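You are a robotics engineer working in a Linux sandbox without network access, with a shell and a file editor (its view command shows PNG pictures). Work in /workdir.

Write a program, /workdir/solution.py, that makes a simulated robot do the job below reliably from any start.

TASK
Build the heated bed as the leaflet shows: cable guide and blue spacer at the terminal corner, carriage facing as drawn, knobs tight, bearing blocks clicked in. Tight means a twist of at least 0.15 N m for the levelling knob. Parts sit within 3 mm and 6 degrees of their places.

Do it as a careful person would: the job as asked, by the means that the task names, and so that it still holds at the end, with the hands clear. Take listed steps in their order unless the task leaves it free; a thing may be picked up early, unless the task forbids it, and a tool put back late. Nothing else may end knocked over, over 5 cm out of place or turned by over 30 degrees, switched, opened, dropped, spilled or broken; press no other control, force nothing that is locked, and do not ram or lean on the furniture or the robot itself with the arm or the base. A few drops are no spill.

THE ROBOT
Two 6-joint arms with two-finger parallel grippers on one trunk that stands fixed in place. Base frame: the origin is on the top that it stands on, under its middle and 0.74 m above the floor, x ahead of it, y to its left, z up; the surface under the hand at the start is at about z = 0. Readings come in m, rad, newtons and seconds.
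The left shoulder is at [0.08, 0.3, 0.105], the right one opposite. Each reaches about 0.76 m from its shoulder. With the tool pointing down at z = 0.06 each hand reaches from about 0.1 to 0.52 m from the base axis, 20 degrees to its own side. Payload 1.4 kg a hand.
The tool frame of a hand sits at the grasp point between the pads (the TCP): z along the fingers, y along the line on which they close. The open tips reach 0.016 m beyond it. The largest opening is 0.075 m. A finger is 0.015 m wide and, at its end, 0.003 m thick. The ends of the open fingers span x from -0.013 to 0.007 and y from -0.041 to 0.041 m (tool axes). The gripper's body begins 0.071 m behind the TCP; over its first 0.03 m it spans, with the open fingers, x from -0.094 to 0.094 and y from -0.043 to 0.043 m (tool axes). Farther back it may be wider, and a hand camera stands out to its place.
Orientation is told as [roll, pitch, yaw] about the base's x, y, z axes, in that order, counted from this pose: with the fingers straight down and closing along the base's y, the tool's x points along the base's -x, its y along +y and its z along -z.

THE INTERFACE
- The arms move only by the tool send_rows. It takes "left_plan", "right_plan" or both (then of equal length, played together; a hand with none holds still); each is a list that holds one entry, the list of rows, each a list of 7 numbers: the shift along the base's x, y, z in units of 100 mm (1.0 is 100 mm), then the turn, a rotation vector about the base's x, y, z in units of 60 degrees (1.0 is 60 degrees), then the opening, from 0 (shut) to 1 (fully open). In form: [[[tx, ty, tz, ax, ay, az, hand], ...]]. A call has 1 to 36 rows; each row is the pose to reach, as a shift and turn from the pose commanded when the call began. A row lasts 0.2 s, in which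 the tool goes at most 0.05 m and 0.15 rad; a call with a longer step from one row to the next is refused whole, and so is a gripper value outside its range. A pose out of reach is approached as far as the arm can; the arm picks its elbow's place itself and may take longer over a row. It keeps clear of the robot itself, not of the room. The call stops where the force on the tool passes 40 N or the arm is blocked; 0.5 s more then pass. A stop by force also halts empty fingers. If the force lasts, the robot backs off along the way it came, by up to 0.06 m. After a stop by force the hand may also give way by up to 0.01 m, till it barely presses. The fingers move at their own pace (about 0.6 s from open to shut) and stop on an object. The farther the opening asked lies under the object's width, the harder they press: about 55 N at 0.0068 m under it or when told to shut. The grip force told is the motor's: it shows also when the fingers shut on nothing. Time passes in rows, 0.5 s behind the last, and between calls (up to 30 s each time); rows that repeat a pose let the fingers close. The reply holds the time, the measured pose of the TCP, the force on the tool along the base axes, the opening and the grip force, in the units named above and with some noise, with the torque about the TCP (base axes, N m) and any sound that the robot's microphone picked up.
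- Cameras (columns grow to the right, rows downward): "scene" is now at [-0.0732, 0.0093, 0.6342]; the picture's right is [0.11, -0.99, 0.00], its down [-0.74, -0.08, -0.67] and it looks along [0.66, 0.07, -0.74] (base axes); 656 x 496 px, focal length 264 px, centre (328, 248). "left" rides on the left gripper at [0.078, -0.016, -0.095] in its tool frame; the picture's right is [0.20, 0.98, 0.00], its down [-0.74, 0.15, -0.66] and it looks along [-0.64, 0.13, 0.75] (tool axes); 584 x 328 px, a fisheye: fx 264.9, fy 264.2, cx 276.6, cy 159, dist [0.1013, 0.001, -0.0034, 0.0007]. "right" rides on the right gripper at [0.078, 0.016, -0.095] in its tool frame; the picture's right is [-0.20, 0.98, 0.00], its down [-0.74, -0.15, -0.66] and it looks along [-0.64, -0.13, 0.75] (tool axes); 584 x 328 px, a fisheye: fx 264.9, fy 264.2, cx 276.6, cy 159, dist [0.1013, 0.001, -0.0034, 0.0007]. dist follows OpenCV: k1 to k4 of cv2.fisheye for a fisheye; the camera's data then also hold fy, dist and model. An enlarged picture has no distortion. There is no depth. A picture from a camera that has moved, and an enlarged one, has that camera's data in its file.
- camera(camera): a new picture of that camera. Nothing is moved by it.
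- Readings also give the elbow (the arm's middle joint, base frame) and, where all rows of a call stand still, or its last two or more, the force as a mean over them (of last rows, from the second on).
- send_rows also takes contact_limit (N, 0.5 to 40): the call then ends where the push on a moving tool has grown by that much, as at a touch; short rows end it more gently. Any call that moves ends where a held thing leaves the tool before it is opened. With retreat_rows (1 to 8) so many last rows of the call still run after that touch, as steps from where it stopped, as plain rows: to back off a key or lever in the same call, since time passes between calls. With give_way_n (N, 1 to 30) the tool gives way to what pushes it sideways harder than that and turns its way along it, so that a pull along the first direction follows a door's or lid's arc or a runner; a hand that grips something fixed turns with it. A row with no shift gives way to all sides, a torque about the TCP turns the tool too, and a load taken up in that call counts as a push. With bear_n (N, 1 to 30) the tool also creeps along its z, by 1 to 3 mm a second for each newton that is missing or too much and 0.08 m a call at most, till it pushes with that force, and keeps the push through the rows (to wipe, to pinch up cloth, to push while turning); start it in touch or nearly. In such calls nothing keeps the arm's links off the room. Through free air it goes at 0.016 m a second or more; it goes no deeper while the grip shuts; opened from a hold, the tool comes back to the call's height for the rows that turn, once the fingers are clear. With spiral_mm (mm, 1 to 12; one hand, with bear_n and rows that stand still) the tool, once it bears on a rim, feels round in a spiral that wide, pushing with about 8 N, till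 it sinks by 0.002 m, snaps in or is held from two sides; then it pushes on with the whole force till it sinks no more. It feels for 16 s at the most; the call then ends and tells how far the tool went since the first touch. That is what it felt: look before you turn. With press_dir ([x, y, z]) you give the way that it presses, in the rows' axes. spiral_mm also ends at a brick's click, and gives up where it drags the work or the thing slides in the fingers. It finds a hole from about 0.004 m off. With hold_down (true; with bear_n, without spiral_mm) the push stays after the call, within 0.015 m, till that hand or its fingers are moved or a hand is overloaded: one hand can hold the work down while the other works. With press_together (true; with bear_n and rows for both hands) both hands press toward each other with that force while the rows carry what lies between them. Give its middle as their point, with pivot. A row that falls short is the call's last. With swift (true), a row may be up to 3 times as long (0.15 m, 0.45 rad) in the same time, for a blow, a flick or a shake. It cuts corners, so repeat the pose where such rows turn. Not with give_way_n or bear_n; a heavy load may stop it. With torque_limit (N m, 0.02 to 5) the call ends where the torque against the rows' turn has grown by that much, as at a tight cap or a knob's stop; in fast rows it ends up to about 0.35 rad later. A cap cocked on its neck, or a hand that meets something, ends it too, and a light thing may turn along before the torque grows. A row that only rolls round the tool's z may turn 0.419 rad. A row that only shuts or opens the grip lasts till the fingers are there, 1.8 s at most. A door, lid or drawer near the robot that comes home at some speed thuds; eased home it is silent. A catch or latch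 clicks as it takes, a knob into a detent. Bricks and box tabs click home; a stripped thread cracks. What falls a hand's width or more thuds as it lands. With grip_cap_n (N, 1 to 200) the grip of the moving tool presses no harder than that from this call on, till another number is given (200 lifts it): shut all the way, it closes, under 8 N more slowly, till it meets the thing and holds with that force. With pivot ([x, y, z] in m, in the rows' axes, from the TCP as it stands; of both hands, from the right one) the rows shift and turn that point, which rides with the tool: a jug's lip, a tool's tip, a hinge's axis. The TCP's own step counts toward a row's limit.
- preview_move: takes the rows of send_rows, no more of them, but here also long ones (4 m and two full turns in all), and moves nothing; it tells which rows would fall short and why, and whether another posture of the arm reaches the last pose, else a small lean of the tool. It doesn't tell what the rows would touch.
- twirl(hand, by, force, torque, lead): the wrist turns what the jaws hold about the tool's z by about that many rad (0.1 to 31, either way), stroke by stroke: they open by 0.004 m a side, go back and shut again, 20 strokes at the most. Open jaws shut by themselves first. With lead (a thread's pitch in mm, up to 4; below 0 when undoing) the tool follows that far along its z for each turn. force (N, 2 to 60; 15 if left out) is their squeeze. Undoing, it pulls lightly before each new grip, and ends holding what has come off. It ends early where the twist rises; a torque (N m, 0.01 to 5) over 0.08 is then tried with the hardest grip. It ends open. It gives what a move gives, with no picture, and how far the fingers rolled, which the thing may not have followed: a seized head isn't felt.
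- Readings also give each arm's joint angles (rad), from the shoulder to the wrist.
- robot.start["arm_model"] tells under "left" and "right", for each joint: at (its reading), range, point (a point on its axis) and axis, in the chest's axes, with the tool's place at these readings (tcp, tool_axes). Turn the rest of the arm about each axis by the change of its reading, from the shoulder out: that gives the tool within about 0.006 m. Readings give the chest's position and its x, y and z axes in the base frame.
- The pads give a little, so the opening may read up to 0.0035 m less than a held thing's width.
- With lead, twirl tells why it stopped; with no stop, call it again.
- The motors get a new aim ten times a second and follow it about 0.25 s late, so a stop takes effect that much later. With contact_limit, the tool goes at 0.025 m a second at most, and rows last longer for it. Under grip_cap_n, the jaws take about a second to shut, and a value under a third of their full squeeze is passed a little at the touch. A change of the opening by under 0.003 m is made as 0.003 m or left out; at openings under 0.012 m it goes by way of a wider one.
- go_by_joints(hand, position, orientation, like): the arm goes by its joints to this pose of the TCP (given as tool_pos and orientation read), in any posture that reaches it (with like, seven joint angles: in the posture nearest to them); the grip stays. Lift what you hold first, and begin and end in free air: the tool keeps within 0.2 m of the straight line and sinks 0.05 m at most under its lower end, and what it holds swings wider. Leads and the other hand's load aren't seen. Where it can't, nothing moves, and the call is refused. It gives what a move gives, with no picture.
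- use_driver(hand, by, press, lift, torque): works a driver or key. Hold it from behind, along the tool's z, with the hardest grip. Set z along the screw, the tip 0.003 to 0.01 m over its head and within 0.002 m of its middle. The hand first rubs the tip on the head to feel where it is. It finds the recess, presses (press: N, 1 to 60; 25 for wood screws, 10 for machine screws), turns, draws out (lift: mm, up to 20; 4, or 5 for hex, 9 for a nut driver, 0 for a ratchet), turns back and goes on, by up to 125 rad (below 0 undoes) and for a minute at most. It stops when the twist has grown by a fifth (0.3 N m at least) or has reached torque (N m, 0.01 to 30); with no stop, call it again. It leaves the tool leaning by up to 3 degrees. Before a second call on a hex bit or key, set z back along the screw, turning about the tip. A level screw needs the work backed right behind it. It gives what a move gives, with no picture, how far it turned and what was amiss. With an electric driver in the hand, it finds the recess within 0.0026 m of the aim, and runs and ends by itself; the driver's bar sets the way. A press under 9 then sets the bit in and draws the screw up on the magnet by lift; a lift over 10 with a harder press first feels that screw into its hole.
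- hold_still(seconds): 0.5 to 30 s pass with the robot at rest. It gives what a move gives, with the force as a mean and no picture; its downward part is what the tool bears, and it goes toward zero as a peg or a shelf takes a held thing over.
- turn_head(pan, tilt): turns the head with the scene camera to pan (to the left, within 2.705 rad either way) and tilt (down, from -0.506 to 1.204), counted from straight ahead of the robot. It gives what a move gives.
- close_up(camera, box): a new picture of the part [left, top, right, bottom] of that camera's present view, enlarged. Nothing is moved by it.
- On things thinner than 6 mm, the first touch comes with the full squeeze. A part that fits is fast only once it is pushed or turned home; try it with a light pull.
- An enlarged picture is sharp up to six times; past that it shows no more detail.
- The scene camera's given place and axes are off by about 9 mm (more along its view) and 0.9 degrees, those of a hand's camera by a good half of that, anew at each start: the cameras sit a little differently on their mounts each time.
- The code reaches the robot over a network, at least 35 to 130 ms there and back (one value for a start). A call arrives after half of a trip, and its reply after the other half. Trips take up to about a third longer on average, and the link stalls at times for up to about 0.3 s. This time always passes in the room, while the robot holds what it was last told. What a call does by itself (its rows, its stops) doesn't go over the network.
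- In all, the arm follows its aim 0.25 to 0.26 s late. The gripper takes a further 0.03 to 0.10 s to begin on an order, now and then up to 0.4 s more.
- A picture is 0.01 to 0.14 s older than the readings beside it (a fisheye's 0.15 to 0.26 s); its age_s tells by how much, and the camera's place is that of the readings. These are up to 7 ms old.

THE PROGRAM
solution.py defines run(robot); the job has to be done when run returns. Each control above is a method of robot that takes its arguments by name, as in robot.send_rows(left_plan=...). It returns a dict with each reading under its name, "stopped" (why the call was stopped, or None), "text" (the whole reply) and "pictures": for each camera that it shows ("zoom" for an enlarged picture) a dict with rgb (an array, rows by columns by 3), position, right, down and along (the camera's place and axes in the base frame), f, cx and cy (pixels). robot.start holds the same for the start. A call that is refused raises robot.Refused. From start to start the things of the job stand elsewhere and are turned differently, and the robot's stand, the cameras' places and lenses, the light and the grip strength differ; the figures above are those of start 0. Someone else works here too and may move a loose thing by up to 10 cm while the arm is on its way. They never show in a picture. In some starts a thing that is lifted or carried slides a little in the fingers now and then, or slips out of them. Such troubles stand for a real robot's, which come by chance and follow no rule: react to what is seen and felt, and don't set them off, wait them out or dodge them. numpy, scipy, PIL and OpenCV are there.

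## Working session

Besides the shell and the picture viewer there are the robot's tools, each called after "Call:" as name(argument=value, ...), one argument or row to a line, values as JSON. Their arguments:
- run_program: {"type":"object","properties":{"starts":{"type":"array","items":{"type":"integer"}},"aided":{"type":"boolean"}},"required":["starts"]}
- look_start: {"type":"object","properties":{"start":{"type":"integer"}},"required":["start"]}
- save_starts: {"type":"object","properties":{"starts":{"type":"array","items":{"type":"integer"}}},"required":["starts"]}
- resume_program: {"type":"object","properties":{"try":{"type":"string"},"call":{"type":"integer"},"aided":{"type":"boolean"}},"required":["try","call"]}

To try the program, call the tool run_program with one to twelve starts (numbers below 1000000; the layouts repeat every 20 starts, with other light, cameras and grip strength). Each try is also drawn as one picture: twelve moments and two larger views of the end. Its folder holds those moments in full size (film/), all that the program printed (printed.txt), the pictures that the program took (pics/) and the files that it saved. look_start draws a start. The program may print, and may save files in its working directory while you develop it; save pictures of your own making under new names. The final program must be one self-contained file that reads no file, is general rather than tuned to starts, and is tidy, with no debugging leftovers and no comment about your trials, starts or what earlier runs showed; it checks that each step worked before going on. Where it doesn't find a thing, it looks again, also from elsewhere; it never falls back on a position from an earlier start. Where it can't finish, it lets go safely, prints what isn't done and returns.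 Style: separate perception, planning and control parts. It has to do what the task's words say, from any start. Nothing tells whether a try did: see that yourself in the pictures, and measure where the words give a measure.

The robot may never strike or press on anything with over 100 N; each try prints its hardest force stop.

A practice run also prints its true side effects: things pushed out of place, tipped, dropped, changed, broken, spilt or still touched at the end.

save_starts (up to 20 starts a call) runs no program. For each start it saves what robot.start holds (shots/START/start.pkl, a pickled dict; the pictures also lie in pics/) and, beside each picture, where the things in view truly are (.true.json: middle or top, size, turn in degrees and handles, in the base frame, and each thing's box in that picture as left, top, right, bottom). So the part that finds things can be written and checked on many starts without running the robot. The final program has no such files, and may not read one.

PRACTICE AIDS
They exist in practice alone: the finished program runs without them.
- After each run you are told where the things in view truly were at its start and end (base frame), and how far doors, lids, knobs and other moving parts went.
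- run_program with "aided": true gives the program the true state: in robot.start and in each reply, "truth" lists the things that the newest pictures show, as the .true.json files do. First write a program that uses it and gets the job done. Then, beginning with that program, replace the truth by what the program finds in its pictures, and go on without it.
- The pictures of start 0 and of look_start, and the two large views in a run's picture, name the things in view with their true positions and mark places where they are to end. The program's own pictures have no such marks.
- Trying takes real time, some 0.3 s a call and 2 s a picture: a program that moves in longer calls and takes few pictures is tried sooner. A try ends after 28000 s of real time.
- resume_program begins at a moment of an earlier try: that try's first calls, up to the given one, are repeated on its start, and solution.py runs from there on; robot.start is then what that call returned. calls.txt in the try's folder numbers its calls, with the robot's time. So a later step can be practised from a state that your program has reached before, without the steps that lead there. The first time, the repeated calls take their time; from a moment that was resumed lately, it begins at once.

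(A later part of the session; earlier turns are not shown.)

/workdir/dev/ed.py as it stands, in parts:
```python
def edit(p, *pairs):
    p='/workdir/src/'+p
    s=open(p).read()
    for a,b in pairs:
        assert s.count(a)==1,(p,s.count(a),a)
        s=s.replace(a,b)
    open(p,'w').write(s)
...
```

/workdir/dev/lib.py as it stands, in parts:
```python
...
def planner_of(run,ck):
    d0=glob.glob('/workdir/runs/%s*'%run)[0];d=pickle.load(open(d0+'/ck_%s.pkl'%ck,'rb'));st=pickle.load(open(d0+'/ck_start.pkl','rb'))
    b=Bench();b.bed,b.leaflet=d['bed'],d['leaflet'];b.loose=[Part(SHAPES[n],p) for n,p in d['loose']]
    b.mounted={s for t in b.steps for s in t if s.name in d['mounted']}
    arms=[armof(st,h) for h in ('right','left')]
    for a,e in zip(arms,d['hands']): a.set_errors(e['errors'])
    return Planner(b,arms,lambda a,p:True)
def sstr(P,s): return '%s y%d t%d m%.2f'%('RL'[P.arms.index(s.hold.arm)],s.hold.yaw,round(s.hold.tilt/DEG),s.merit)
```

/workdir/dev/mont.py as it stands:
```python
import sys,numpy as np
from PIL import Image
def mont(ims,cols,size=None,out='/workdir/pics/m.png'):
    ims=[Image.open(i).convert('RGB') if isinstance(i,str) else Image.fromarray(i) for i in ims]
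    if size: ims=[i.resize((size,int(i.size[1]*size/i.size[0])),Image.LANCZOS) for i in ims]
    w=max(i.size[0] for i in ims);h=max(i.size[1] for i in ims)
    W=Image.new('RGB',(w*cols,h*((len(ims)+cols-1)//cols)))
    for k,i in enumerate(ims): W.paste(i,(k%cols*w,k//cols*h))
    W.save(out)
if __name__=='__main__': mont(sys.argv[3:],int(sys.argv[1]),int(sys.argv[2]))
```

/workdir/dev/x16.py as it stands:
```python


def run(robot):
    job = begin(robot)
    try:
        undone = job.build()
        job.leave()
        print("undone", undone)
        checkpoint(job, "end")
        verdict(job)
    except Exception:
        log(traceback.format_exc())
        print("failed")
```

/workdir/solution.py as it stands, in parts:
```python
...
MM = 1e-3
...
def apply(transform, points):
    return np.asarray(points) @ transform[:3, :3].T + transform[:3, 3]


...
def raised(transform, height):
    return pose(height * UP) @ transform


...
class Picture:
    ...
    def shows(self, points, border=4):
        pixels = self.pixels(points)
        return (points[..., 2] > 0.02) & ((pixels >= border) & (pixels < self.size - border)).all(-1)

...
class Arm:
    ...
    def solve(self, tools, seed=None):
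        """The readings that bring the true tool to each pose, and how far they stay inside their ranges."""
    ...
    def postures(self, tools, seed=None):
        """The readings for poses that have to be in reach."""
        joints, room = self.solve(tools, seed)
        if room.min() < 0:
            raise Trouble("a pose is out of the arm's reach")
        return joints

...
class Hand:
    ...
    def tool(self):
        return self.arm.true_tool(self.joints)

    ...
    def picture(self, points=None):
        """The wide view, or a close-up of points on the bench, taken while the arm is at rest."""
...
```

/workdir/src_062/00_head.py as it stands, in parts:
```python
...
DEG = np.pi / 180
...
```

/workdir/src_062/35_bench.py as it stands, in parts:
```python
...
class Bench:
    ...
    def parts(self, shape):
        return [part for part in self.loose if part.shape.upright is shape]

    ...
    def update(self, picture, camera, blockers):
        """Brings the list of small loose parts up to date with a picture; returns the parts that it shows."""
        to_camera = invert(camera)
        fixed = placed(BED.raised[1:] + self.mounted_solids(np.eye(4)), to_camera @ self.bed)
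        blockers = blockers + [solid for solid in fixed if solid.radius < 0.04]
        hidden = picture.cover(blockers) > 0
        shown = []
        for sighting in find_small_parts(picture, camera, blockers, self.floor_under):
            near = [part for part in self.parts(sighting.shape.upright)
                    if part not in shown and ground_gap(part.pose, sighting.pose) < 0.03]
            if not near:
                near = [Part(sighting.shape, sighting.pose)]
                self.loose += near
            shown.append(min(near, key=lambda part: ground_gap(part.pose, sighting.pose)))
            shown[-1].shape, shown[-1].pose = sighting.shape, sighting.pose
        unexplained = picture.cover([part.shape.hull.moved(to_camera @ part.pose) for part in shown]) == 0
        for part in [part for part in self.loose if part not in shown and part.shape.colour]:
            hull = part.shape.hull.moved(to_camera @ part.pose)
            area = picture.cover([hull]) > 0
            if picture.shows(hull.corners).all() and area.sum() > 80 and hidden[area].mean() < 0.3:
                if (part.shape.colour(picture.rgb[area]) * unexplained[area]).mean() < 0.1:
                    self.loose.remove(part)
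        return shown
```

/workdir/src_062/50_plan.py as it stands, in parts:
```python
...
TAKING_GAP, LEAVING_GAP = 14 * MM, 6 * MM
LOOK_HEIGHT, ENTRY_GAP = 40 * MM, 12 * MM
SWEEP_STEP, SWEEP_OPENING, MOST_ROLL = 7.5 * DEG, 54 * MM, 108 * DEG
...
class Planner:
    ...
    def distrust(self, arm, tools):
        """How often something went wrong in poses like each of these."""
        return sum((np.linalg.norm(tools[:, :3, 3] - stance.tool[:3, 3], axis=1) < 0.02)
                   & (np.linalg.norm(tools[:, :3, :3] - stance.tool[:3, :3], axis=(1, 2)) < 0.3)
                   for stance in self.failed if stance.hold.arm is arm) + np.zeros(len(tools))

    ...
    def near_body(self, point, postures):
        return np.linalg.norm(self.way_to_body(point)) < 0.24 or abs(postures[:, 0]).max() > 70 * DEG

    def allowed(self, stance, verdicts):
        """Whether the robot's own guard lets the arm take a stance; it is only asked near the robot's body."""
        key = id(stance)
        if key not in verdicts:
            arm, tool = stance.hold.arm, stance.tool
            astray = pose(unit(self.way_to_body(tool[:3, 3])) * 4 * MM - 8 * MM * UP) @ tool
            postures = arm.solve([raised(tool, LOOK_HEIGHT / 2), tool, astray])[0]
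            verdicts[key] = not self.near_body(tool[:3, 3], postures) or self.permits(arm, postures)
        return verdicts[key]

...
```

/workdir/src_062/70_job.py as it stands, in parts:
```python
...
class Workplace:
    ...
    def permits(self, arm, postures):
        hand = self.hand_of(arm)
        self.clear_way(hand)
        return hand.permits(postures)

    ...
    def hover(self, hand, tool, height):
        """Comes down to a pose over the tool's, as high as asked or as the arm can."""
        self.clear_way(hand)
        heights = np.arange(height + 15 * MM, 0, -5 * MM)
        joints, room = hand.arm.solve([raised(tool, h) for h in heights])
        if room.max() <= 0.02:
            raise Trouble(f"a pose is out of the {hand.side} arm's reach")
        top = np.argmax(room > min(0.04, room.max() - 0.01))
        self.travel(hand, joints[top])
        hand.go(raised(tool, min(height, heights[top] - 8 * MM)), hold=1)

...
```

```bash
cd /workdir/dev && cat > /tmp/e200.py <<'EOF'
from ed import *
edit('50_plan.py',
("LOOK_HEIGHT, ENTRY_GAP = 40 * MM, 12 * MM","LOOK_HEIGHT, ENTRY_GAP, HOVER_DROP = 40 * MM, 12 * MM, 15 * MM"),
("axis=(1, 2)) < 0.3)\n                   for stance in self.failed","axis=(1, 2)) < 0.45)\n                   for stance in self.failed"),
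("""            postures = arm.solve([raised(tool, LOOK_HEIGHT / 2), tool, astray])[0]
            verdicts[key] = not self.near_body(tool[:3, 3], postures) or self.permits(arm, postures)
""","""            postures, room = arm.solve([raised(tool, LOOK_HEIGHT + HOVER_DROP), raised(tool, LOOK_HEIGHT / 2), tool, astray])
            verdicts[key] = not self.near_body(tool[:3, 3], postures) or self.permits(arm, postures[room > 0])
"""))
edit('70_job.py',("np.arange(height + 15 * MM, 0, -5 * MM)","np.arange(height + HOVER_DROP, 0, -5 * MM)"))
edit('35_bench.py',
("""            shown[-1].shape, shown[-1].pose = sighting.shape, sighting.pose
""","""            if picture.shows(apply(to_camera @ sighting.pose, sighting.shape.hull.corners)).all():
                shown[-1].shape, shown[-1].pose = sighting.shape, sighting.pose
"""))
EOF
PYTHONPATH=$PYTHONPATH:. python3 /tmp/e200.py; cd ..; awk 'length>120' src/*.py | grep -v "#dbg" | cut -c1-140; python3 dev/build.py final; python3 dev/lint.py; wc -l solution.py
```

```text
            stances += [stance._replace(merit=stance.merit + 4 * (turn - min(80 * DEG, part.shape.angle))) for stance in found]
            postures, room = arm.solve([raised(tool, LOOK_HEIGHT + HOVER_DROP), raised(tool, LOOK_HEIGHT / 2), tool, astray])
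2371 lines
unused bevel in box
unused middle in box
unused half in box
unused at in cylinder
unused angles in cylinder
unused z0 in prism
unused z1 in prism
unused transform in placed
unused eye in silhouette
unused step in silhouette
unused bodies in silhouette
unused lobe in make_knob
unused width in fingers
unused outline in fit_pose
unused blockers in fit_pose
unused x in plan_gap
unused y in plan_gap
unused leeway in find_flat
unused yaw in find_flat
unused rough in find_flat
unused shape in parts
unused bed in mounted_solids
unused without in mounted_solids
unused shape in beside
unused place in beside
unused ends in __init__
unused length in slanted
unused width in slanted
unused shape in spans
unused place in twins
unused yaws in holds
unused places in takes
unused room in takes
unused room in mountings
unused spare in ways_to_take
unused arm in relay
unused room in sweep
unused body in lofted
unused height in lofted
unused radius in lofted
unused out in lofted
unused radius in ways
unused height in rise
unused axis in rise
unused tips in rise
unused place in look_alikes
unused swing in posture
unused height in posture
unused yaw in posture
unused tilt in posture
unused obstacles in posture
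unused turns in see_seat
unused place in see_knob
used once: []
unknown attrs: {'SPREADS'}
long lines: [1251, 1268]
2371 solution.py
```

```bash
cd /workdir/dev && cat > /tmp/e201.py <<'EOF'
from ed import *
edit('50_plan.py',
("""            postures, room = arm.solve([raised(tool, LOOK_HEIGHT + HOVER_DROP), raised(tool, LOOK_HEIGHT / 2), tool, astray])
""","""            way_down = [raised(tool, height) for height in (LOOK_HEIGHT + HOVER_DROP, LOOK_HEIGHT / 2, 0)]
            postures, room = arm.solve(way_down + [astray])
"""),
("""            stances += [stance._replace(merit=stance.merit + 4 * (turn - min(80 * DEG, part.shape.angle))) for stance in found]
""","""            shortfall = min(80 * DEG, part.shape.angle) - turn
            stances += [stance._replace(merit=stance.merit - 4 * shortfall) for stance in found]
"""))
EOF
PYTHONPATH=$PYTHONPATH:. python3 /tmp/e201.py; cd ..; cat src/00_head.py
```

```text
"""Builds the heated bed of the leaflet with a two-armed robot.

The file has six parts:
  geometry    poses and convex solids
  models      shapes of the parts, the leaflet and the gripper
  perception  pictures, colour search and edge fitting
  planning    arm kinematics, calibration, clearances and grasps
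  control     moving one hand in calibrated coordinates
  job         the steps of the leaflet, each with its check

Lengths are in metres and angles in radians unless a name or MM says otherwise.
A pose is a 4 x 4 matrix.  Every part has its origin in the middle of its
underside (the cable guide under its eye) and its z axis up.
"""
import re
import time
from collections import namedtuple
from contextlib import suppress
from copy import copy
from functools import lru_cache, partial
from itertools import product

import cv2
import numpy as np
from scipy.optimize import least_squares
from scipy.spatial import ConvexHull
from scipy.spatial.transform import Rotation

MM = 1e-3
DEG = np.pi / 180
UP = np.array([0.0, 0.0, 1.0])


class Trouble(Exception):
    """A step did not work; the message says what was seen or felt."""


# ----------------------------------------------------------------------------
# Geometry
# ----------------------------------------------------------------------------

def pose(position=(0, 0, 0), yaw=0.0, rotation=None):
    result = np.eye(4)
    c, s = np.cos(yaw), np.sin(yaw)
    result[:3, :3] = [[c, -s, 0], [s, c, 0], [0, 0, 1]] if rotation is None else rotation
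    result[:3, 3] = position
    return result


def turned(vector):
    """The pose that turns by a rotation vector."""
    return pose(rotation=cv2.Rodrigues(np.asarray(vector, float))[0])


def motion(vector):
    """The pose given by a shift and a rotation vector."""
    return pose(vector[:3]) @ turned(vector[3:])


def rotation_vector(transform):
    return Rotation.from_matrix(transform[..., :3, :3]).as_rotvec()


def motion_vector(transform):
    return np.r_[transform[:3, 3], rotation_vector(transform)]


def invert(transform):
    return np.linalg.inv(transform)


def apply(transform, points):
    return np.asarray(points) @ transform[:3, :3].T + transform[:3, 3]


def difference(goal, start):
    """The shift and the turn about the base's axes that lead from one pose to another."""
    return np.r_[goal[:3, 3] - start[:3, 3], rotation_vector(goal @ invert(start))]


def advanced(start, change):
    return pose(start[:3, 3] + change[:3], rotation=turned(change[3:])[:3, :3] @ start[:3, :3])


def raised(transform, height):
    return pose(height * UP) @ transform


def yaw_of(transform):
    return np.arctan2(transform[1, 0], transform[0, 0])


def lean_of(transform):
    """The angle between a pose's z axis and the vertical."""
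    return np.arccos(np.clip(transform[2, 2], -1, 1))


def levelled(transform, height=0.0):
    """The same place and heading, upright at the given height."""
    return pose([transform[0, 3], transform[1, 3], height], yaw_of(transform))


def ground_gap(first, second):
    return np.linalg.norm(first[:2, 3] - second[:2, 3])


def angle_between(first, second):
    return np.linalg.norm(difference(first, second)[3:])


def wrap(angle, period=2 * np.pi):
    return (angle + period / 2) % period - period / 2


def ramp(value, low, high):
    return np.clip((value - low) / (high - low), 0, 1)


def unit(vectors):
    return vectors / (np.linalg.norm(vectors, axis=-1, keepdims=True) + 1e-12)


def line_edges(start, end, outward, step):
    """Samples of a straight edge as rows of point, tangent and outward direction."""
    start, end = np.asarray(start, float), np.asarray(end, float)
    count = max(2, int(np.linalg.norm(end - start) / step))
    share = (np.arange(count)[:, None] + 0.5) / count
    return np.c_[start + share * (end - start), np.tile(np.r_[unit(end - start), outward], (count, 1))]


def rectangle_edges(x0, x1, y0, y1, z, step, trim=0.0):
    """The sides at y0, x1, y1 and x0 of a level rectangle, without its corners."""
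    return [line_edges((x0 + trim, y0, z), (x1 - trim, y0, z), (0, -1, 0), step),
            line_edges((x1, y0 + trim, z), (x1, y1 - trim, z), (1, 0, 0), step),
            line_edges((x0 + trim, y1, z), (x1 - trim, y1, z), (0, 1, 0), step),
            line_edges((x0, y0 + trim, z), (x0, y1 - trim, z), (-1, 0, 0), step)]


def circle_edges(centre, radius, step):
    angles = np.linspace(0, 2 * np.pi, max(12, int(2 * np.pi * radius / step)), endpoint=False)
    out = np.c_[np.cos(angles), np.sin(angles), 0 * angles]
    return np.c_[centre + radius * out, np.cross(UP, out), out]


class Solid:
    """A convex body given by its corners."""

    def __init__(self, corners):
        corners = np.asarray(corners, float)
        hull = ConvexHull(corners)
        self.corners = corners[np.sort(hull.vertices)]
        pairs = np.unique(np.sort(hull.simplices[:, [0, 1, 1, 2, 2, 0]].reshape(-1, 2)), axis=0)
        self.seams = np.searchsorted(np.sort(hull.vertices), pairs)
        self.planes = np.unique(hull.equations.round(7), axis=0)
        self.centre = self.corners.mean(0)
        self.radius = np.linalg.norm(self.corners - self.centre, axis=1).max()

    def moved(self, transform):
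        other = copy(self)
        other.corners = apply(transform, self.corners)
        other.planes = self.planes @ invert(transform)
        other.centre = apply(transform, self.centre)
        return other

    def distance(self, points):
        """A lower bound of the distance to the body; negative inside."""
        return (points @ self.planes[:, :3].T + self.planes[:, 3]).max(-1)

    def hides(self, eye, points, margin, beyond=False):
        """Whether the sight lines to the points (or on past them) meet the body."""
        rays = points - eye
        aside = np.linalg.norm(np.cross(unit(rays), self.centre - eye), axis=1)
        near = np.flatnonzero(aside < self.radius + 2 * abs(margin))
        room = margin - self.planes[:, :3] @ eye - self.planes[:, 3]
        rate = rays[near] @ self.planes[:, :3].T
        share = room / np.where(abs(rate) < 1e-12, 1e-12, rate)
        enter = np.where(rate < 0, share, 0).max(1, initial=0)
        leave = np.where(rate >= 0, share, np.inf).min(1, initial=np.inf if beyond else 1)
        hidden = np.zeros(len(points), bool)
        hidden[near] = enter < leave
        return hidden

    def rim(self, eye, step):
        """Edge samples along the body's silhouette as seen from the eye."""
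        along = unit(self.centre - eye)
        across = unit(np.cross(along, np.eye(3)[np.argmin(abs(along))]))
        rays = self.corners - eye
        flat = np.c_[rays @ across, rays @ np.cross(along, across)] / np.maximum(rays @ along, MM)[:, None]
        order = cv2.convexHull((flat * 1000).astype(np.float32), returnPoints=False)[:, 0]
        start = self.corners[order]
        side = np.roll(start, -1, axis=0) - start
        length = np.linalg.norm(np.cross(side, along), axis=1) + 1e-12
        ends = np.cumsum(length)
        at = np.arange(step / 2, ends[-1], step)
        index = np.searchsorted(ends, at)
        points = start[index] + side[index] * (1 - (ends[index] - at) / length[index])[:, None]
        return np.c_[points, unit(side[index]), points - self.centre]


def box(x0, x1, y0, y1, z0, z1, bevel=0.0):
    """A box with bevelled edges; all measures in mm."""
    middle = np.array([x0 + x1, y0 + y1, z0 + z1]) / 2
    half = abs(np.array([x1 - x0, y1 - y0, z1 - z0])) / 2
    return Solid([(middle + np.multiply(signs, half - bevel * (1 - axis))) * MM
                  for signs in product((-1, 1), repeat=3) for axis in np.eye(3)])


def cylinder(radius, z0, z1, bevel=0.0, at=(0, 0), sides=40):
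    """An upright cylinder with bevelled rims; all measures in mm."""
    angles = np.linspace(0, 2 * np.pi, sides, endpoint=False)
    rings = ((radius - bevel, z0), (radius, z0 + bevel), (radius, z1 - bevel), (radius - bevel, z1))
    return Solid(np.vstack([np.c_[at[0] + r * np.cos(angles), at[1] + r * np.sin(angles), np.full(sides, z)]
                            for r, z in rings]) * MM)


def prism(outline, z0, z1):
    """An upright prism on a convex outline; all measures in mm."""
    return Solid([np.array([x, y, z]) * MM for x, y in outline for z in (z0, z1)])


def placed(solids, transform):
    return [solid.moved(transform) for solid in solids]


def unhidden(edges, solids, eye, margin, beyond=False):
    """The edge samples that none of the solids hides."""
    for solid in solids:
        edges = edges[~solid.hides(eye, edges[:, :3], margin, beyond)]
    return edges


def silhouette(solids, eye, step, fillers=()):
    """Edge samples of the outline of several solids taken as one body."""
    bodies = list(solids) + list(fillers)
    return np.vstack([unhidden(solid.rim(eye, step), [b for b in bodies if b is not solid], eye, 0.25 * MM, True)
                      for solid in solids])
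```

```bash
cd /workdir && sed -n 136,251p src/10_models.py; cat src/20_fit.py; sed -n 1,95p src/30_find.py
```

```text
class Carriage(Shape):
    def __init__(self):
        self.plate = [box(-54.45, 54.45, -49.5, 49.5, 0, 3)]
        for stud in STUDS:
            self.plate.append(box(50, 120, -8.55, 8.55, 0, 3).moved(pose(yaw=np.arctan2(stud[1], stud[0]))))
            self.plate.append(cylinder(11.35, 0, 3, at=stud[:2] / MM, sides=24))
        self.clamp = box(-7.6, 7.6, -21.7, 21.7, 2.4, 28, 0.6)
        self.frames = [box(-14.3, 14.3, -19.3, 19.3, 0, 6).moved(pose(pocket)) for pocket in POCKETS]
        arms = [box(-132, 132, -10, 10, 0, 3).moved(pose(yaw=side * 45 * DEG)) for side in (-1, 1)]
        super().__init__("carriage", self.plate + self.frames + [self.clamp],
                         self.plate[:1] + arms + self.frames + [box(-8, 8, -22, 22, 3, 28)])

    def outline(self, eye, f, reach):
        step, black = self.step(eye, f), self.frames + [self.clamp]
        groups = [(unhidden(silhouette(self.plate, eye, 1.5 * step), black, eye, 0.3 * MM), grey_on_other, 1.0),
                  (silhouette(black, eye, step), black_inside, 1.0)]
        if reach * step / 4 > 3 * MM:
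            return groups
        insides = []
        for x, y, z in POCKETS:
            floor, rim = (rectangle_edges(x - a, x + a, y - b, y + b, z + h, step, 4 * MM)
                          for a, b, h in np.array([(11.4, 16.3, 0), (11.85, 16.75, 5.9)]) * MM)
            insides += [low if (eye - low[0, :3]) @ low[0, 6:] < 0 else high for low, high in zip(floor, rim)]
        return groups + [(unhidden(np.vstack(insides), [self.clamp], eye, 0.5 * MM), grey_on_black, 1.0)]


def brass_on_red(inner, outer):
    return (1 - RED(inner)) * RED(outer)


def make_knob():
    lobe = prism([(19.88, 0), (19.64, 1.57), (19.64, -1.57), (17.6, 3.07), (17.6, -3.07)], 0, 13)
    return Shape("knob", [lobe.moved(pose(yaw=k * 30 * DEG)) for k in range(12)], [cylinder(20.4, 0, 13, sides=12)],
                 RED, 30 * DEG, (5.2 * MM, 13 * MM, brass_on_red), [cylinder(18.3, 0, 13, sides=24)])


def make_guide():
    prongs = [box(3 * side, 9 * side, 13, 26, 3, 17, 0.8) for side in (-1, 1)]
    solids = [cylinder(9, 0, 4.2, 0.8), box(-8, 8, 0, 15, 0, 4.2, 0.8), box(-9, 9, 13, 26, 0, 8, 0.8)] + prongs
    return Shape("cable guide", solids, [box(-9, 9, -9, 13, 0, 4.2), box(-9, 9, 13, 26, 0, 17)], GREEN)


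def make_spacer(name, height, colour):
    return Shape(name, [cylinder(8, 0, height, 0.6)], [cylinder(8.3, 0, height, sides=10)], colour, 0.0,
                 (2.93 * MM, (height - 0.6) * MM, darker))


def yellow_crease(inner, outer):
    return YELLOW(inner) * YELLOW(outer) * ramp(abs(brightening(inner, outer)), 0.03, 0.1)


class Block(Shape):
    def __init__(self):
        section = ((10.3, 0), (11, 0.7), (11, 21), (7, 26))
        corners = [(x * side, y, z) for x, z in section for side in (-1, 1) for y in (-16, 16)]
        solids = [Solid(np.array(corners) * MM)]
        super().__init__("bearing block", solids, solids, YELLOW, np.pi)
        self.creases = np.vstack([line_edges(*np.array([(x * side, y, z) for y in (-13, 13)]) * MM, (side, 0, 1), MM)
                                  for x, z in section[-2:] for side in (-1, 1)])

    def outline(self, eye, f, reach):
        """The silhouette, and the creases within it, which tell how the block leans."""
        inside = self.creases[self.hull.hides(eye, self.creases[:, :3], -0.5 * MM, True)]
        creases = unhidden(inside, self.solids, eye, -0.3 * MM)
        return super().outline(eye, f, reach) + [(creases, yellow_crease, 1.0)] * (reach < 13)


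class Tipped(Shape):
    """A shape that has fallen over or leans on something: turned by a yaw, and then by an angle about y.

    rest is the pose of the upright shape in this one's frame, whose origin is under the point to be gripped (mm).
    """

    def __init__(self, shape, yaw, angle, point=None):
        rest = turned([0, angle * DEG, 0]) @ pose(yaw=yaw * DEG)
        rest = rest @ pose(-shape.centre if point is None else -np.array(point) * MM)
        self.waist = -apply(rest, shape.corners)[:, 2].min()
        rest = raised(rest, self.waist)
        super().__init__("tipped " + shape.name, placed(shape.solids, rest), placed(shape.rough, rest), shape.colour,
                         2 * np.pi if shape.period else np.pi, fillers=placed(shape.fillers, rest))
        self.upright, self.rest, self.angle = shape, rest, angle * DEG


BED, CARRIAGE, KNOB, GUIDE, BLOCK = Bed(), Carriage(), make_knob(), make_guide(), Block()
SHORT_SPACER, TALL_SPACER = make_spacer("blue spacer", 14, BLUE), make_spacer("orange spacer", 18, ORANGE)
SMALL_SHAPES = (KNOB, BLOCK, GUIDE, TALL_SPACER, SHORT_SPACER)
TIPPED_SHAPES = (Tipped(TALL_SPACER, 0, 90), Tipped(SHORT_SPACER, 0, 90),
                 Tipped(KNOB, 0, 90), Tipped(KNOB, 10, 90), Tipped(KNOB, 20, 90),
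                 Tipped(BLOCK, 0, 90), Tipped(BLOCK, 90, 90), Tipped(BLOCK, 0, 180),
                 Tipped(GUIDE, -90, 90, (0, 17, 5)), Tipped(GUIDE, 90, 150, (0, 17, 6)),
                 Tipped(GUIDE, 0, 90, (0, 8.5, 2)), Tipped(GUIDE, 180, 90, (0, 8.5, 2)), Tipped(KNOB, 0, 48))
SMALL_KINDS = [[shape] + [lying for lying in TIPPED_SHAPES if lying.upright is shape] for shape in SMALL_SHAPES]

# A sheet of 420 by 297 mm that leans back from the middle of its lower edge.
LEAFLET = Solid(np.array([(x, y, z) for x, z in ((0, 0), (193, 0), (135, 265)) for y in (-210, 210)]) * MM)

FINGER_TIP = 16 * MM
# Cross-sections of a finger from its tip back: z, least x, greatest x and thickness, in mm in the tool's frame.
FINGER_SECTIONS = ((16, -5, 6, 3), (0, -20, 6.5, 6), (-20, -37, 6.5, 14), (-35, -50, 6.5, 22), (-55, -90, 6.5, 28))
FINGER = [Solid(np.array([(x, y, z) for z, x0, x1, thickness in pair for x in (x0, x1) for y in (0, thickness)]) * MM)
          for pair in zip(FINGER_SECTIONS, FINGER_SECTIONS[1:])]
FINGER.append(box(-98, 12, 0, 29, -74, -52))
WRIST = [box(-98, 12, -46, 46, -100, -52), box(-80, -8, -36, 36, -220, -95)]
CAMERA_CASE = box(-20, 20, -18, 18, -32, 4)


def fingers(width):
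    """The solids of the fingers and their slides in the tool's frame, for an opening."""
    sides = [pose([0, side * width / 2, 0], rotation=np.diag([1, side, 1])) for side in (-1, 1)]
    return [solid.moved(side) for side in sides for solid in FINGER]


# An arm's turret and the camera's mast.  Close to them, the robot's own guard has the last word.
TURRET = [cylinder(48, 40, 200, sides=12), cylinder(40, 0, 40, sides=12), box(-37, 37, -101, 101, 0, 6)]
MAST = [cylinder(52, 0, 60, sides=12), box(-100, 42, -42, 42, 0, 600)]


# ----------------------------------------------------------------------------
# Perception
# ----------------------------------------------------------------------------

Fit = namedtuple("Fit", "pose support count spread")
TABLE_TINT = np.array([1.0, 0.90, 0.71])


def camera_pose(data):
    u, _, v = np.linalg.svd(np.c_[data["right"], data["down"], data["along"]])
    return pose(data["position"], rotation=u @ v)


def white_balance(table_pixels):
    """Channel gains that give the table top its usual tint."""
    pixels = table_pixels.reshape(-1, 3).astype(float)
    pixels = pixels[(pixels[:, 0] > 1.04 * pixels[:, 2]) & (pixels[:, 0] < 2.1 * pixels[:, 2])
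                    & (pixels[:, 1] > 70)]
    if len(pixels) < 50:
        return np.ones(3)
    gains = TABLE_TINT / np.median(pixels / pixels[:, 1:2], axis=0)
    return gains / gains[1]


class Picture:
    """An undistorted, white-balanced picture with the camera's pose as it was read."""

    def __init__(self, data, gains):
        self.rgb = (data["rgb"] * gains).astype(np.float32)
        self.f = data["f"]
        self.middle = np.array([data["cx"], data["cy"]]) - 0.5
        self.size = np.array(self.rgb.shape[1::-1])
        self.read_pose = camera_pose(data)

    def pixels(self, points):
        """Where points of the camera's frame appear."""
        return self.f * points[..., :2] / np.maximum(points[..., 2:], MM) + self.middle

    def shows(self, points, border=4):
        pixels = self.pixels(points)
        return (points[..., 2] > 0.02) & ((pixels >= border) & (pixels < self.size - border)).all(-1)

    def colours(self, pixels):
        grid = pixels.astype(np.float32)
        return cv2.remap(self.rgb, grid[..., 0], grid[..., 1], cv2.INTER_LINEAR, borderMode=cv2.BORDER_REPLICATE)

    def ground_point(self, camera, pixel, height):
        """Where a pixel's sight line comes down to the given height."""
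        ray = (pixel - self.middle) / self.f @ camera[:3, :2].T + camera[:3, 2]
        return camera[:3, 3] + ray * (height - camera[2, 3]) / np.minimum(ray[..., 2:], -1e-6)

    def window(self, middle, span):
        """The part of the picture around a pixel."""
        part = copy(self)
        part.corner = np.maximum(middle.astype(int) - span, 0)
        part.area = np.s_[part.corner[1]:int(middle[1]) + span, part.corner[0]:int(middle[0]) + span]
        part.rgb, part.middle = self.rgb[part.area], self.middle - part.corner
        return part

    def cover(self, solids):
        """The mask of the pixels that solids of the camera's frame cover."""
        mask = np.zeros(self.rgb.shape[:2], np.uint8)
        for solid in solids:
            if solid.corners[:, 2].max() > 0.01:
                outline = cv2.convexHull(np.clip(self.pixels(solid.corners), -3e4, 3e4).astype(np.float32))
                outline -= 0.6 * unit(outline - outline.mean(0))
                cv2.fillConvexPoly(mask, (outline * 16).round().astype(np.int32), 1, cv2.LINE_8, 4)
        return mask


def find_edges(picture, pixels, normals, reach, test):
    """Searches along each normal for the colour step that passes the test.

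    Returns the offsets in pixels and whether such a step was found.
    """
    depth = 3 if reach < 9 else 6
    steps = np.arange(-reach - depth, reach + depth + 1.0)
    line = pixels[:, None] + steps[None, :, None] * normals[:, None]
    aside = normals[:, None, ::-1] * [1, -1]
    profile = sum(picture.colours(line + k * aside) for k in (-1, 0, 1)) / 3

    def mean(shifts):
        return sum(profile[:, depth + k:depth + k + 2 * reach + 1] for k in shifts) / len(shifts)

    inner, outer = mean(range(-depth, -1)), mean(range(2, depth + 1))
    passed = test(inner, outer)
    contrast = np.maximum(((mean([1]) - mean([-1])) * unit(outer - inner)).sum(-1), 0)
    offsets = steps[depth:-depth]
    best = np.argmax(passed * np.sqrt(contrast) * np.exp(-0.5 * (offsets / reach) ** 2), axis=1)
    rows = np.arange(len(best))
    window = profile[rows[:, None], best[:, None] + depth + np.arange(-3, 4)]
    rise = np.maximum(np.diff(np.einsum("nkc,nc->nk", window, (outer - inner)[rows, best])), 0)
    weight = np.maximum(rise - 0.3 * rise.max(1, keepdims=True), 0)
    fine = weight @ np.arange(-2.5, 3) / (weight.sum(1) + 1e-9)
    return offsets[best] + fine, (passed[rows, best] > 0.35) & (contrast[rows, best] > 3)


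def match_edges(picture, guess, outline, blockers, reach):
    """Pairs the visible edge samples of a model with edges in the picture.

    Each row holds the model's point, the pixel found, the edge's normal and a
    weight, which is nought where nothing was found.
    """
    back = invert(guess)
    eye, blockers = back[:3, 3], placed(blockers, back)
    rows = [np.zeros((0, 8))]
    for edges, test, weight in outline(eye, picture.f, reach):
        edges = unhidden(edges[picture.shows(apply(guess, edges[:, :3]))], blockers, eye, MM)
        if not len(edges):
            continue
        pixels = picture.pixels(apply(guess, edges[:, :3]))
        along, out = (picture.pixels(apply(guess, edges[:, :3] + 0.1 * MM * unit(edges[:, k:k + 3]))) - pixels
                      for k in (3, 6))
        normals = unit(along[:, ::-1] * [1, -1])
        normals *= np.where((normals * out).sum(1) < 0, -1, 1)[:, None]
        offsets, found = find_edges(picture, pixels, normals, reach, test)
        rows.append(np.c_[edges[:, :3], pixels + offsets[:, None] * normals, normals, weight * found])
    return np.vstack(rows)


def fit_pose(pictures, guess, outline, blockers, leeway, reaches):
    """Fits a model's pose in the camera's frame to pictures taken from one place.

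    leeway holds the standard deviations of the guess along and about the
    model's axes; reaches are the search ranges of the rounds, in pixels.
    """
    current = guess
    stiffness = np.diag(1 / np.square(leeway))
    for reach in reaches:
        matches = [match_edges(picture, current, outline, blockers, reach) for picture in pictures]
        focal = np.concatenate([np.full(len(m), p.f) for m, p in zip(matches, pictures)])
        sights = np.vstack([(m[:, 3:5] - p.middle) / p.f for m, p in zip(matches, pictures)])
        matches = np.vstack(matches)
        points, normals, weights = matches[:, :3], matches[:, 5:7], matches[:, 7]
        if np.count_nonzero(weights) < 12:
            return Fit(guess, 0.0, 0, np.diag(np.square(leeway)))
        scale = max(0.6, reach / 3)
        # Neighbouring samples err alike, so together they count as some hundred independent ones.
        share = min(1.0, 150 / weights.sum()) / (0.6 * scale) ** 2
        for width in (3 * scale, 2 * scale, scale, scale):
            seen = apply(current, points)
            flat = seen[:, :2] / seen[:, 2:]
            errors = focal * ((flat - sights) * normals).sum(1)
            pull = (focal / seen[:, 2])[:, None] * np.c_[normals, -(normals * flat).sum(1)] @ current[:3, :3]
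            jacobian = np.c_[pull, np.cross(points, pull)]
            trust = share * weights / (1 + (errors / width) ** 2) ** 2
            normal = jacobian.T @ (jacobian * trust[:, None]) + stiffness
            gradient = jacobian.T @ (trust * errors) + stiffness @ motion_vector(invert(guess) @ current)
            current = current @ motion(-np.linalg.solve(normal, gradient))
    good = (weights > 0) & (abs(errors) < np.maximum(1.2, 0.3 * MM * focal / seen[:, 2]))
    return Fit(current, good.mean(), int(good.sum()), np.linalg.inv(normal))


def leeway(shift, height, lean, turn):
    """Standard deviations of a guessed pose, given in mm and degrees."""
    return np.array([shift * MM, shift * MM, height * MM, lean * DEG, lean * DEG, turn * DEG])


def likelier(plain, odd):
    """Of two fits the plain one, unless the odd one is clearly the better."""
    return odd if odd.support > plain.support + 0.1 else plain


def fisheye_box(lens, points):
    """The square part of a hand camera's picture that holds the points of its frame."""
    aside = np.linalg.norm(points[:, :2], axis=1) + 1e-9
    angle = np.arctan2(aside, points[:, 2])
    bent = angle * (1 + sum(k * angle ** (2 * n + 2) for n, k in enumerate(lens["dist"])))
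    pixels = points[:, :2] * (bent / aside)[:, None] * [lens["f"], lens["fy"]] + [lens["cx"], lens["cy"]]
    half = np.clip(np.ptp(pixels, axis=0).max() / 2 + 12, 45, 160)
    middle = np.clip((pixels.min(0) + pixels.max(0)) / 2, half, np.array([584, 328]) - half)
    return [int(round(value)) for value in np.r_[middle - half, middle + half]]


Sighting = namedtuple("Sighting", "shape pose overlap")
BENCH_ZONE = np.array([[-0.06, -0.68], [0.74, 0.64]])
CELL = 4 * MM


def on_bench(points):
    return ((points[..., :2] > BENCH_ZONE[0]) & (points[..., :2] < BENCH_ZONE[1])).all(-1)


def bench_grid():
    x, y = np.meshgrid(*(np.arange(low, high, CELL) for low, high in BENCH_ZONE.T), indexing="ij")
    return np.stack([x, y, np.full_like(x, 2 * MM)], -1)


def surface_map(picture, camera, blockers):
    """The bench from above: for each cell, whether it is black, pale or bare table (1), not so (-1) or unseen (0)."""
    points = apply(invert(camera), bench_grid())
    pixels = np.clip(picture.pixels(points), 0, picture.size - 1)
    columns, rows = np.moveaxis(pixels.astype(int), -1, 0)
    seen = picture.shows(points) & (picture.cover(blockers)[rows, columns] == 0) & (points[..., 2] < picture.f * 0.004)
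    rgb = picture.colours(pixels)
    warm = ramp(warmth(rgb), 0.12, 0.2)
    bare = rgb.mean(-1)[seen & (warm > 0.5)]
    black = ramp(rgb.mean(-1) / (np.median(bare) if len(bare) else 170), 0.42, 0.3)
    classes = np.stack([black, (1 - black) * (1 - warm), (1 - black) * warm])
    return ((2 * classes - 1) * seen).astype(np.float32)


def bed_plan(x, y):
    side = np.maximum(abs(x), abs(y))
    return [(side > 0.068) & (side < 0.106), 0.5 * (side < 0.058), (side > 0.114) & (side < 0.135)]


def plan_gap(solids, x, y):
    """How far points of a plan lie outside the solids' footprints."""
    return np.min([solid.distance(np.stack([x, y, np.full_like(x, solid.centre[2])], -1)) for solid in solids], axis=0)


def carriage_plan(x, y):
    gap = plan_gap(CARRIAGE.plate, x, y)
    return [0 * x, 0 * x, ((gap > 4 * MM) & (gap < 20 * MM)) * 0.6 - (gap < 0)]


def fallen_carriage_plan(x, y):
    """The carriage told by its black frames and clamp alone, whatever it lies on."""
    walls = plan_gap(CARRIAGE.frames, x, y)
    black = (walls > -2.9 * MM) & (walls < 2 * MM) | (plan_gap([CARRIAGE.clamp], x, y) < 1.5 * MM)
    return [np.where(black, 2.0, -1.0 * (plan_gap(CARRIAGE.plate, x, y) < 0)), 0 * x, 0 * x]


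def leaflet_plan(x, y):
    sheet = (abs(y) < 0.213) & (x > 0) & (x < 0.02)
    return [0 * x, sheet, (abs(y) < 0.26) & (abs(x) < 0.02) & ~sheet]


def match_plan(surfaces, plan, radius, yaws):
    """The pose at which a plan view fits the surface map best, and the share of it that does."""
    steps = np.arange(-int(radius / CELL), int(radius / CELL) + 1) * CELL
    x, y = np.meshgrid(steps, steps, indexing="ij")
    best = (-np.inf, None)
    for yaw in yaws:
        kernels = np.array(plan(x * np.cos(yaw) + y * np.sin(yaw), y * np.cos(yaw) - x * np.sin(yaw)), np.float32)
        scores = sum(cv2.filter2D(surface, -1, kernel, borderType=cv2.BORDER_CONSTANT)
                     for surface, kernel in zip(surfaces, kernels) if kernel.any()) / abs(kernels).sum()
        if scores.max() > best[0]:
            cell = np.unravel_index(scores.argmax(), scores.shape)
            best = (scores.max(), pose([*(BENCH_ZONE[0] + CELL * np.array(cell)), 0], yaw))
    return best[1], best[0]


def terminal_shown(picture, bed):
    """How red the picture is where a bed of the camera's frame has its terminal."""
    top = apply(bed, np.array([[(x, y, 12) for x in range(-58, -32, 4) for y in (96, 106)]]) * MM)
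    return (RED(picture.colours(picture.pixels(top))) * picture.shows(top)).mean()


def fit_flat(shape, picture, guess, blockers, leeway):
    """Fits the bed or the carriage from a guess in the camera's frame that may be a centimetre off."""
    reach = int(np.clip(12 * MM * picture.f / np.linalg.norm(guess[:3, 3]), 9, 40))
    return fit_pose([picture], guess, shape.outline, blockers, leeway, (reach, reach, max(6, reach // 2), 5, 3, 3))


def find_flat(shape, picture, camera, blockers, leeway, yaw=None):
    """Searches a picture for the bed or the carriage; returns its fit in the camera's frame, or None.

    Which way it faces is told from the picture, unless its yaw is roughly known.
    """
    plan = bed_plan if shape is BED else carriage_plan
    rough, share = match_plan(surface_map(picture, camera, blockers), plan, 0.19, np.arange(0, 90, 5) * DEG)
    if share < 0.15:
        return None
    guesses = [rough @ pose(yaw=quarter * 90 * DEG) for quarter in range(4)]
    fits = [fit_flat(shape, picture, invert(camera) @ guess, blockers, leeway)
```

```bash
cd /workdir && python3 dev/build.py dev/x16.py && python3 - <<'EOF'
import sys;sys.path.insert(0,'/workdir/dev')
from lib import *
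P=planner_of('062_start234','cable_guide')
slot=P.bench.steps[1][0]
leg=P.leg(P.bench.parts(slot.shape),slot);print(sstr(P,leg.take),sstr(P,leg.leave))
EOF
```

```text
2571 lines
R y0 t-24 m-0.65 R y0 t-24 m-0.11
```

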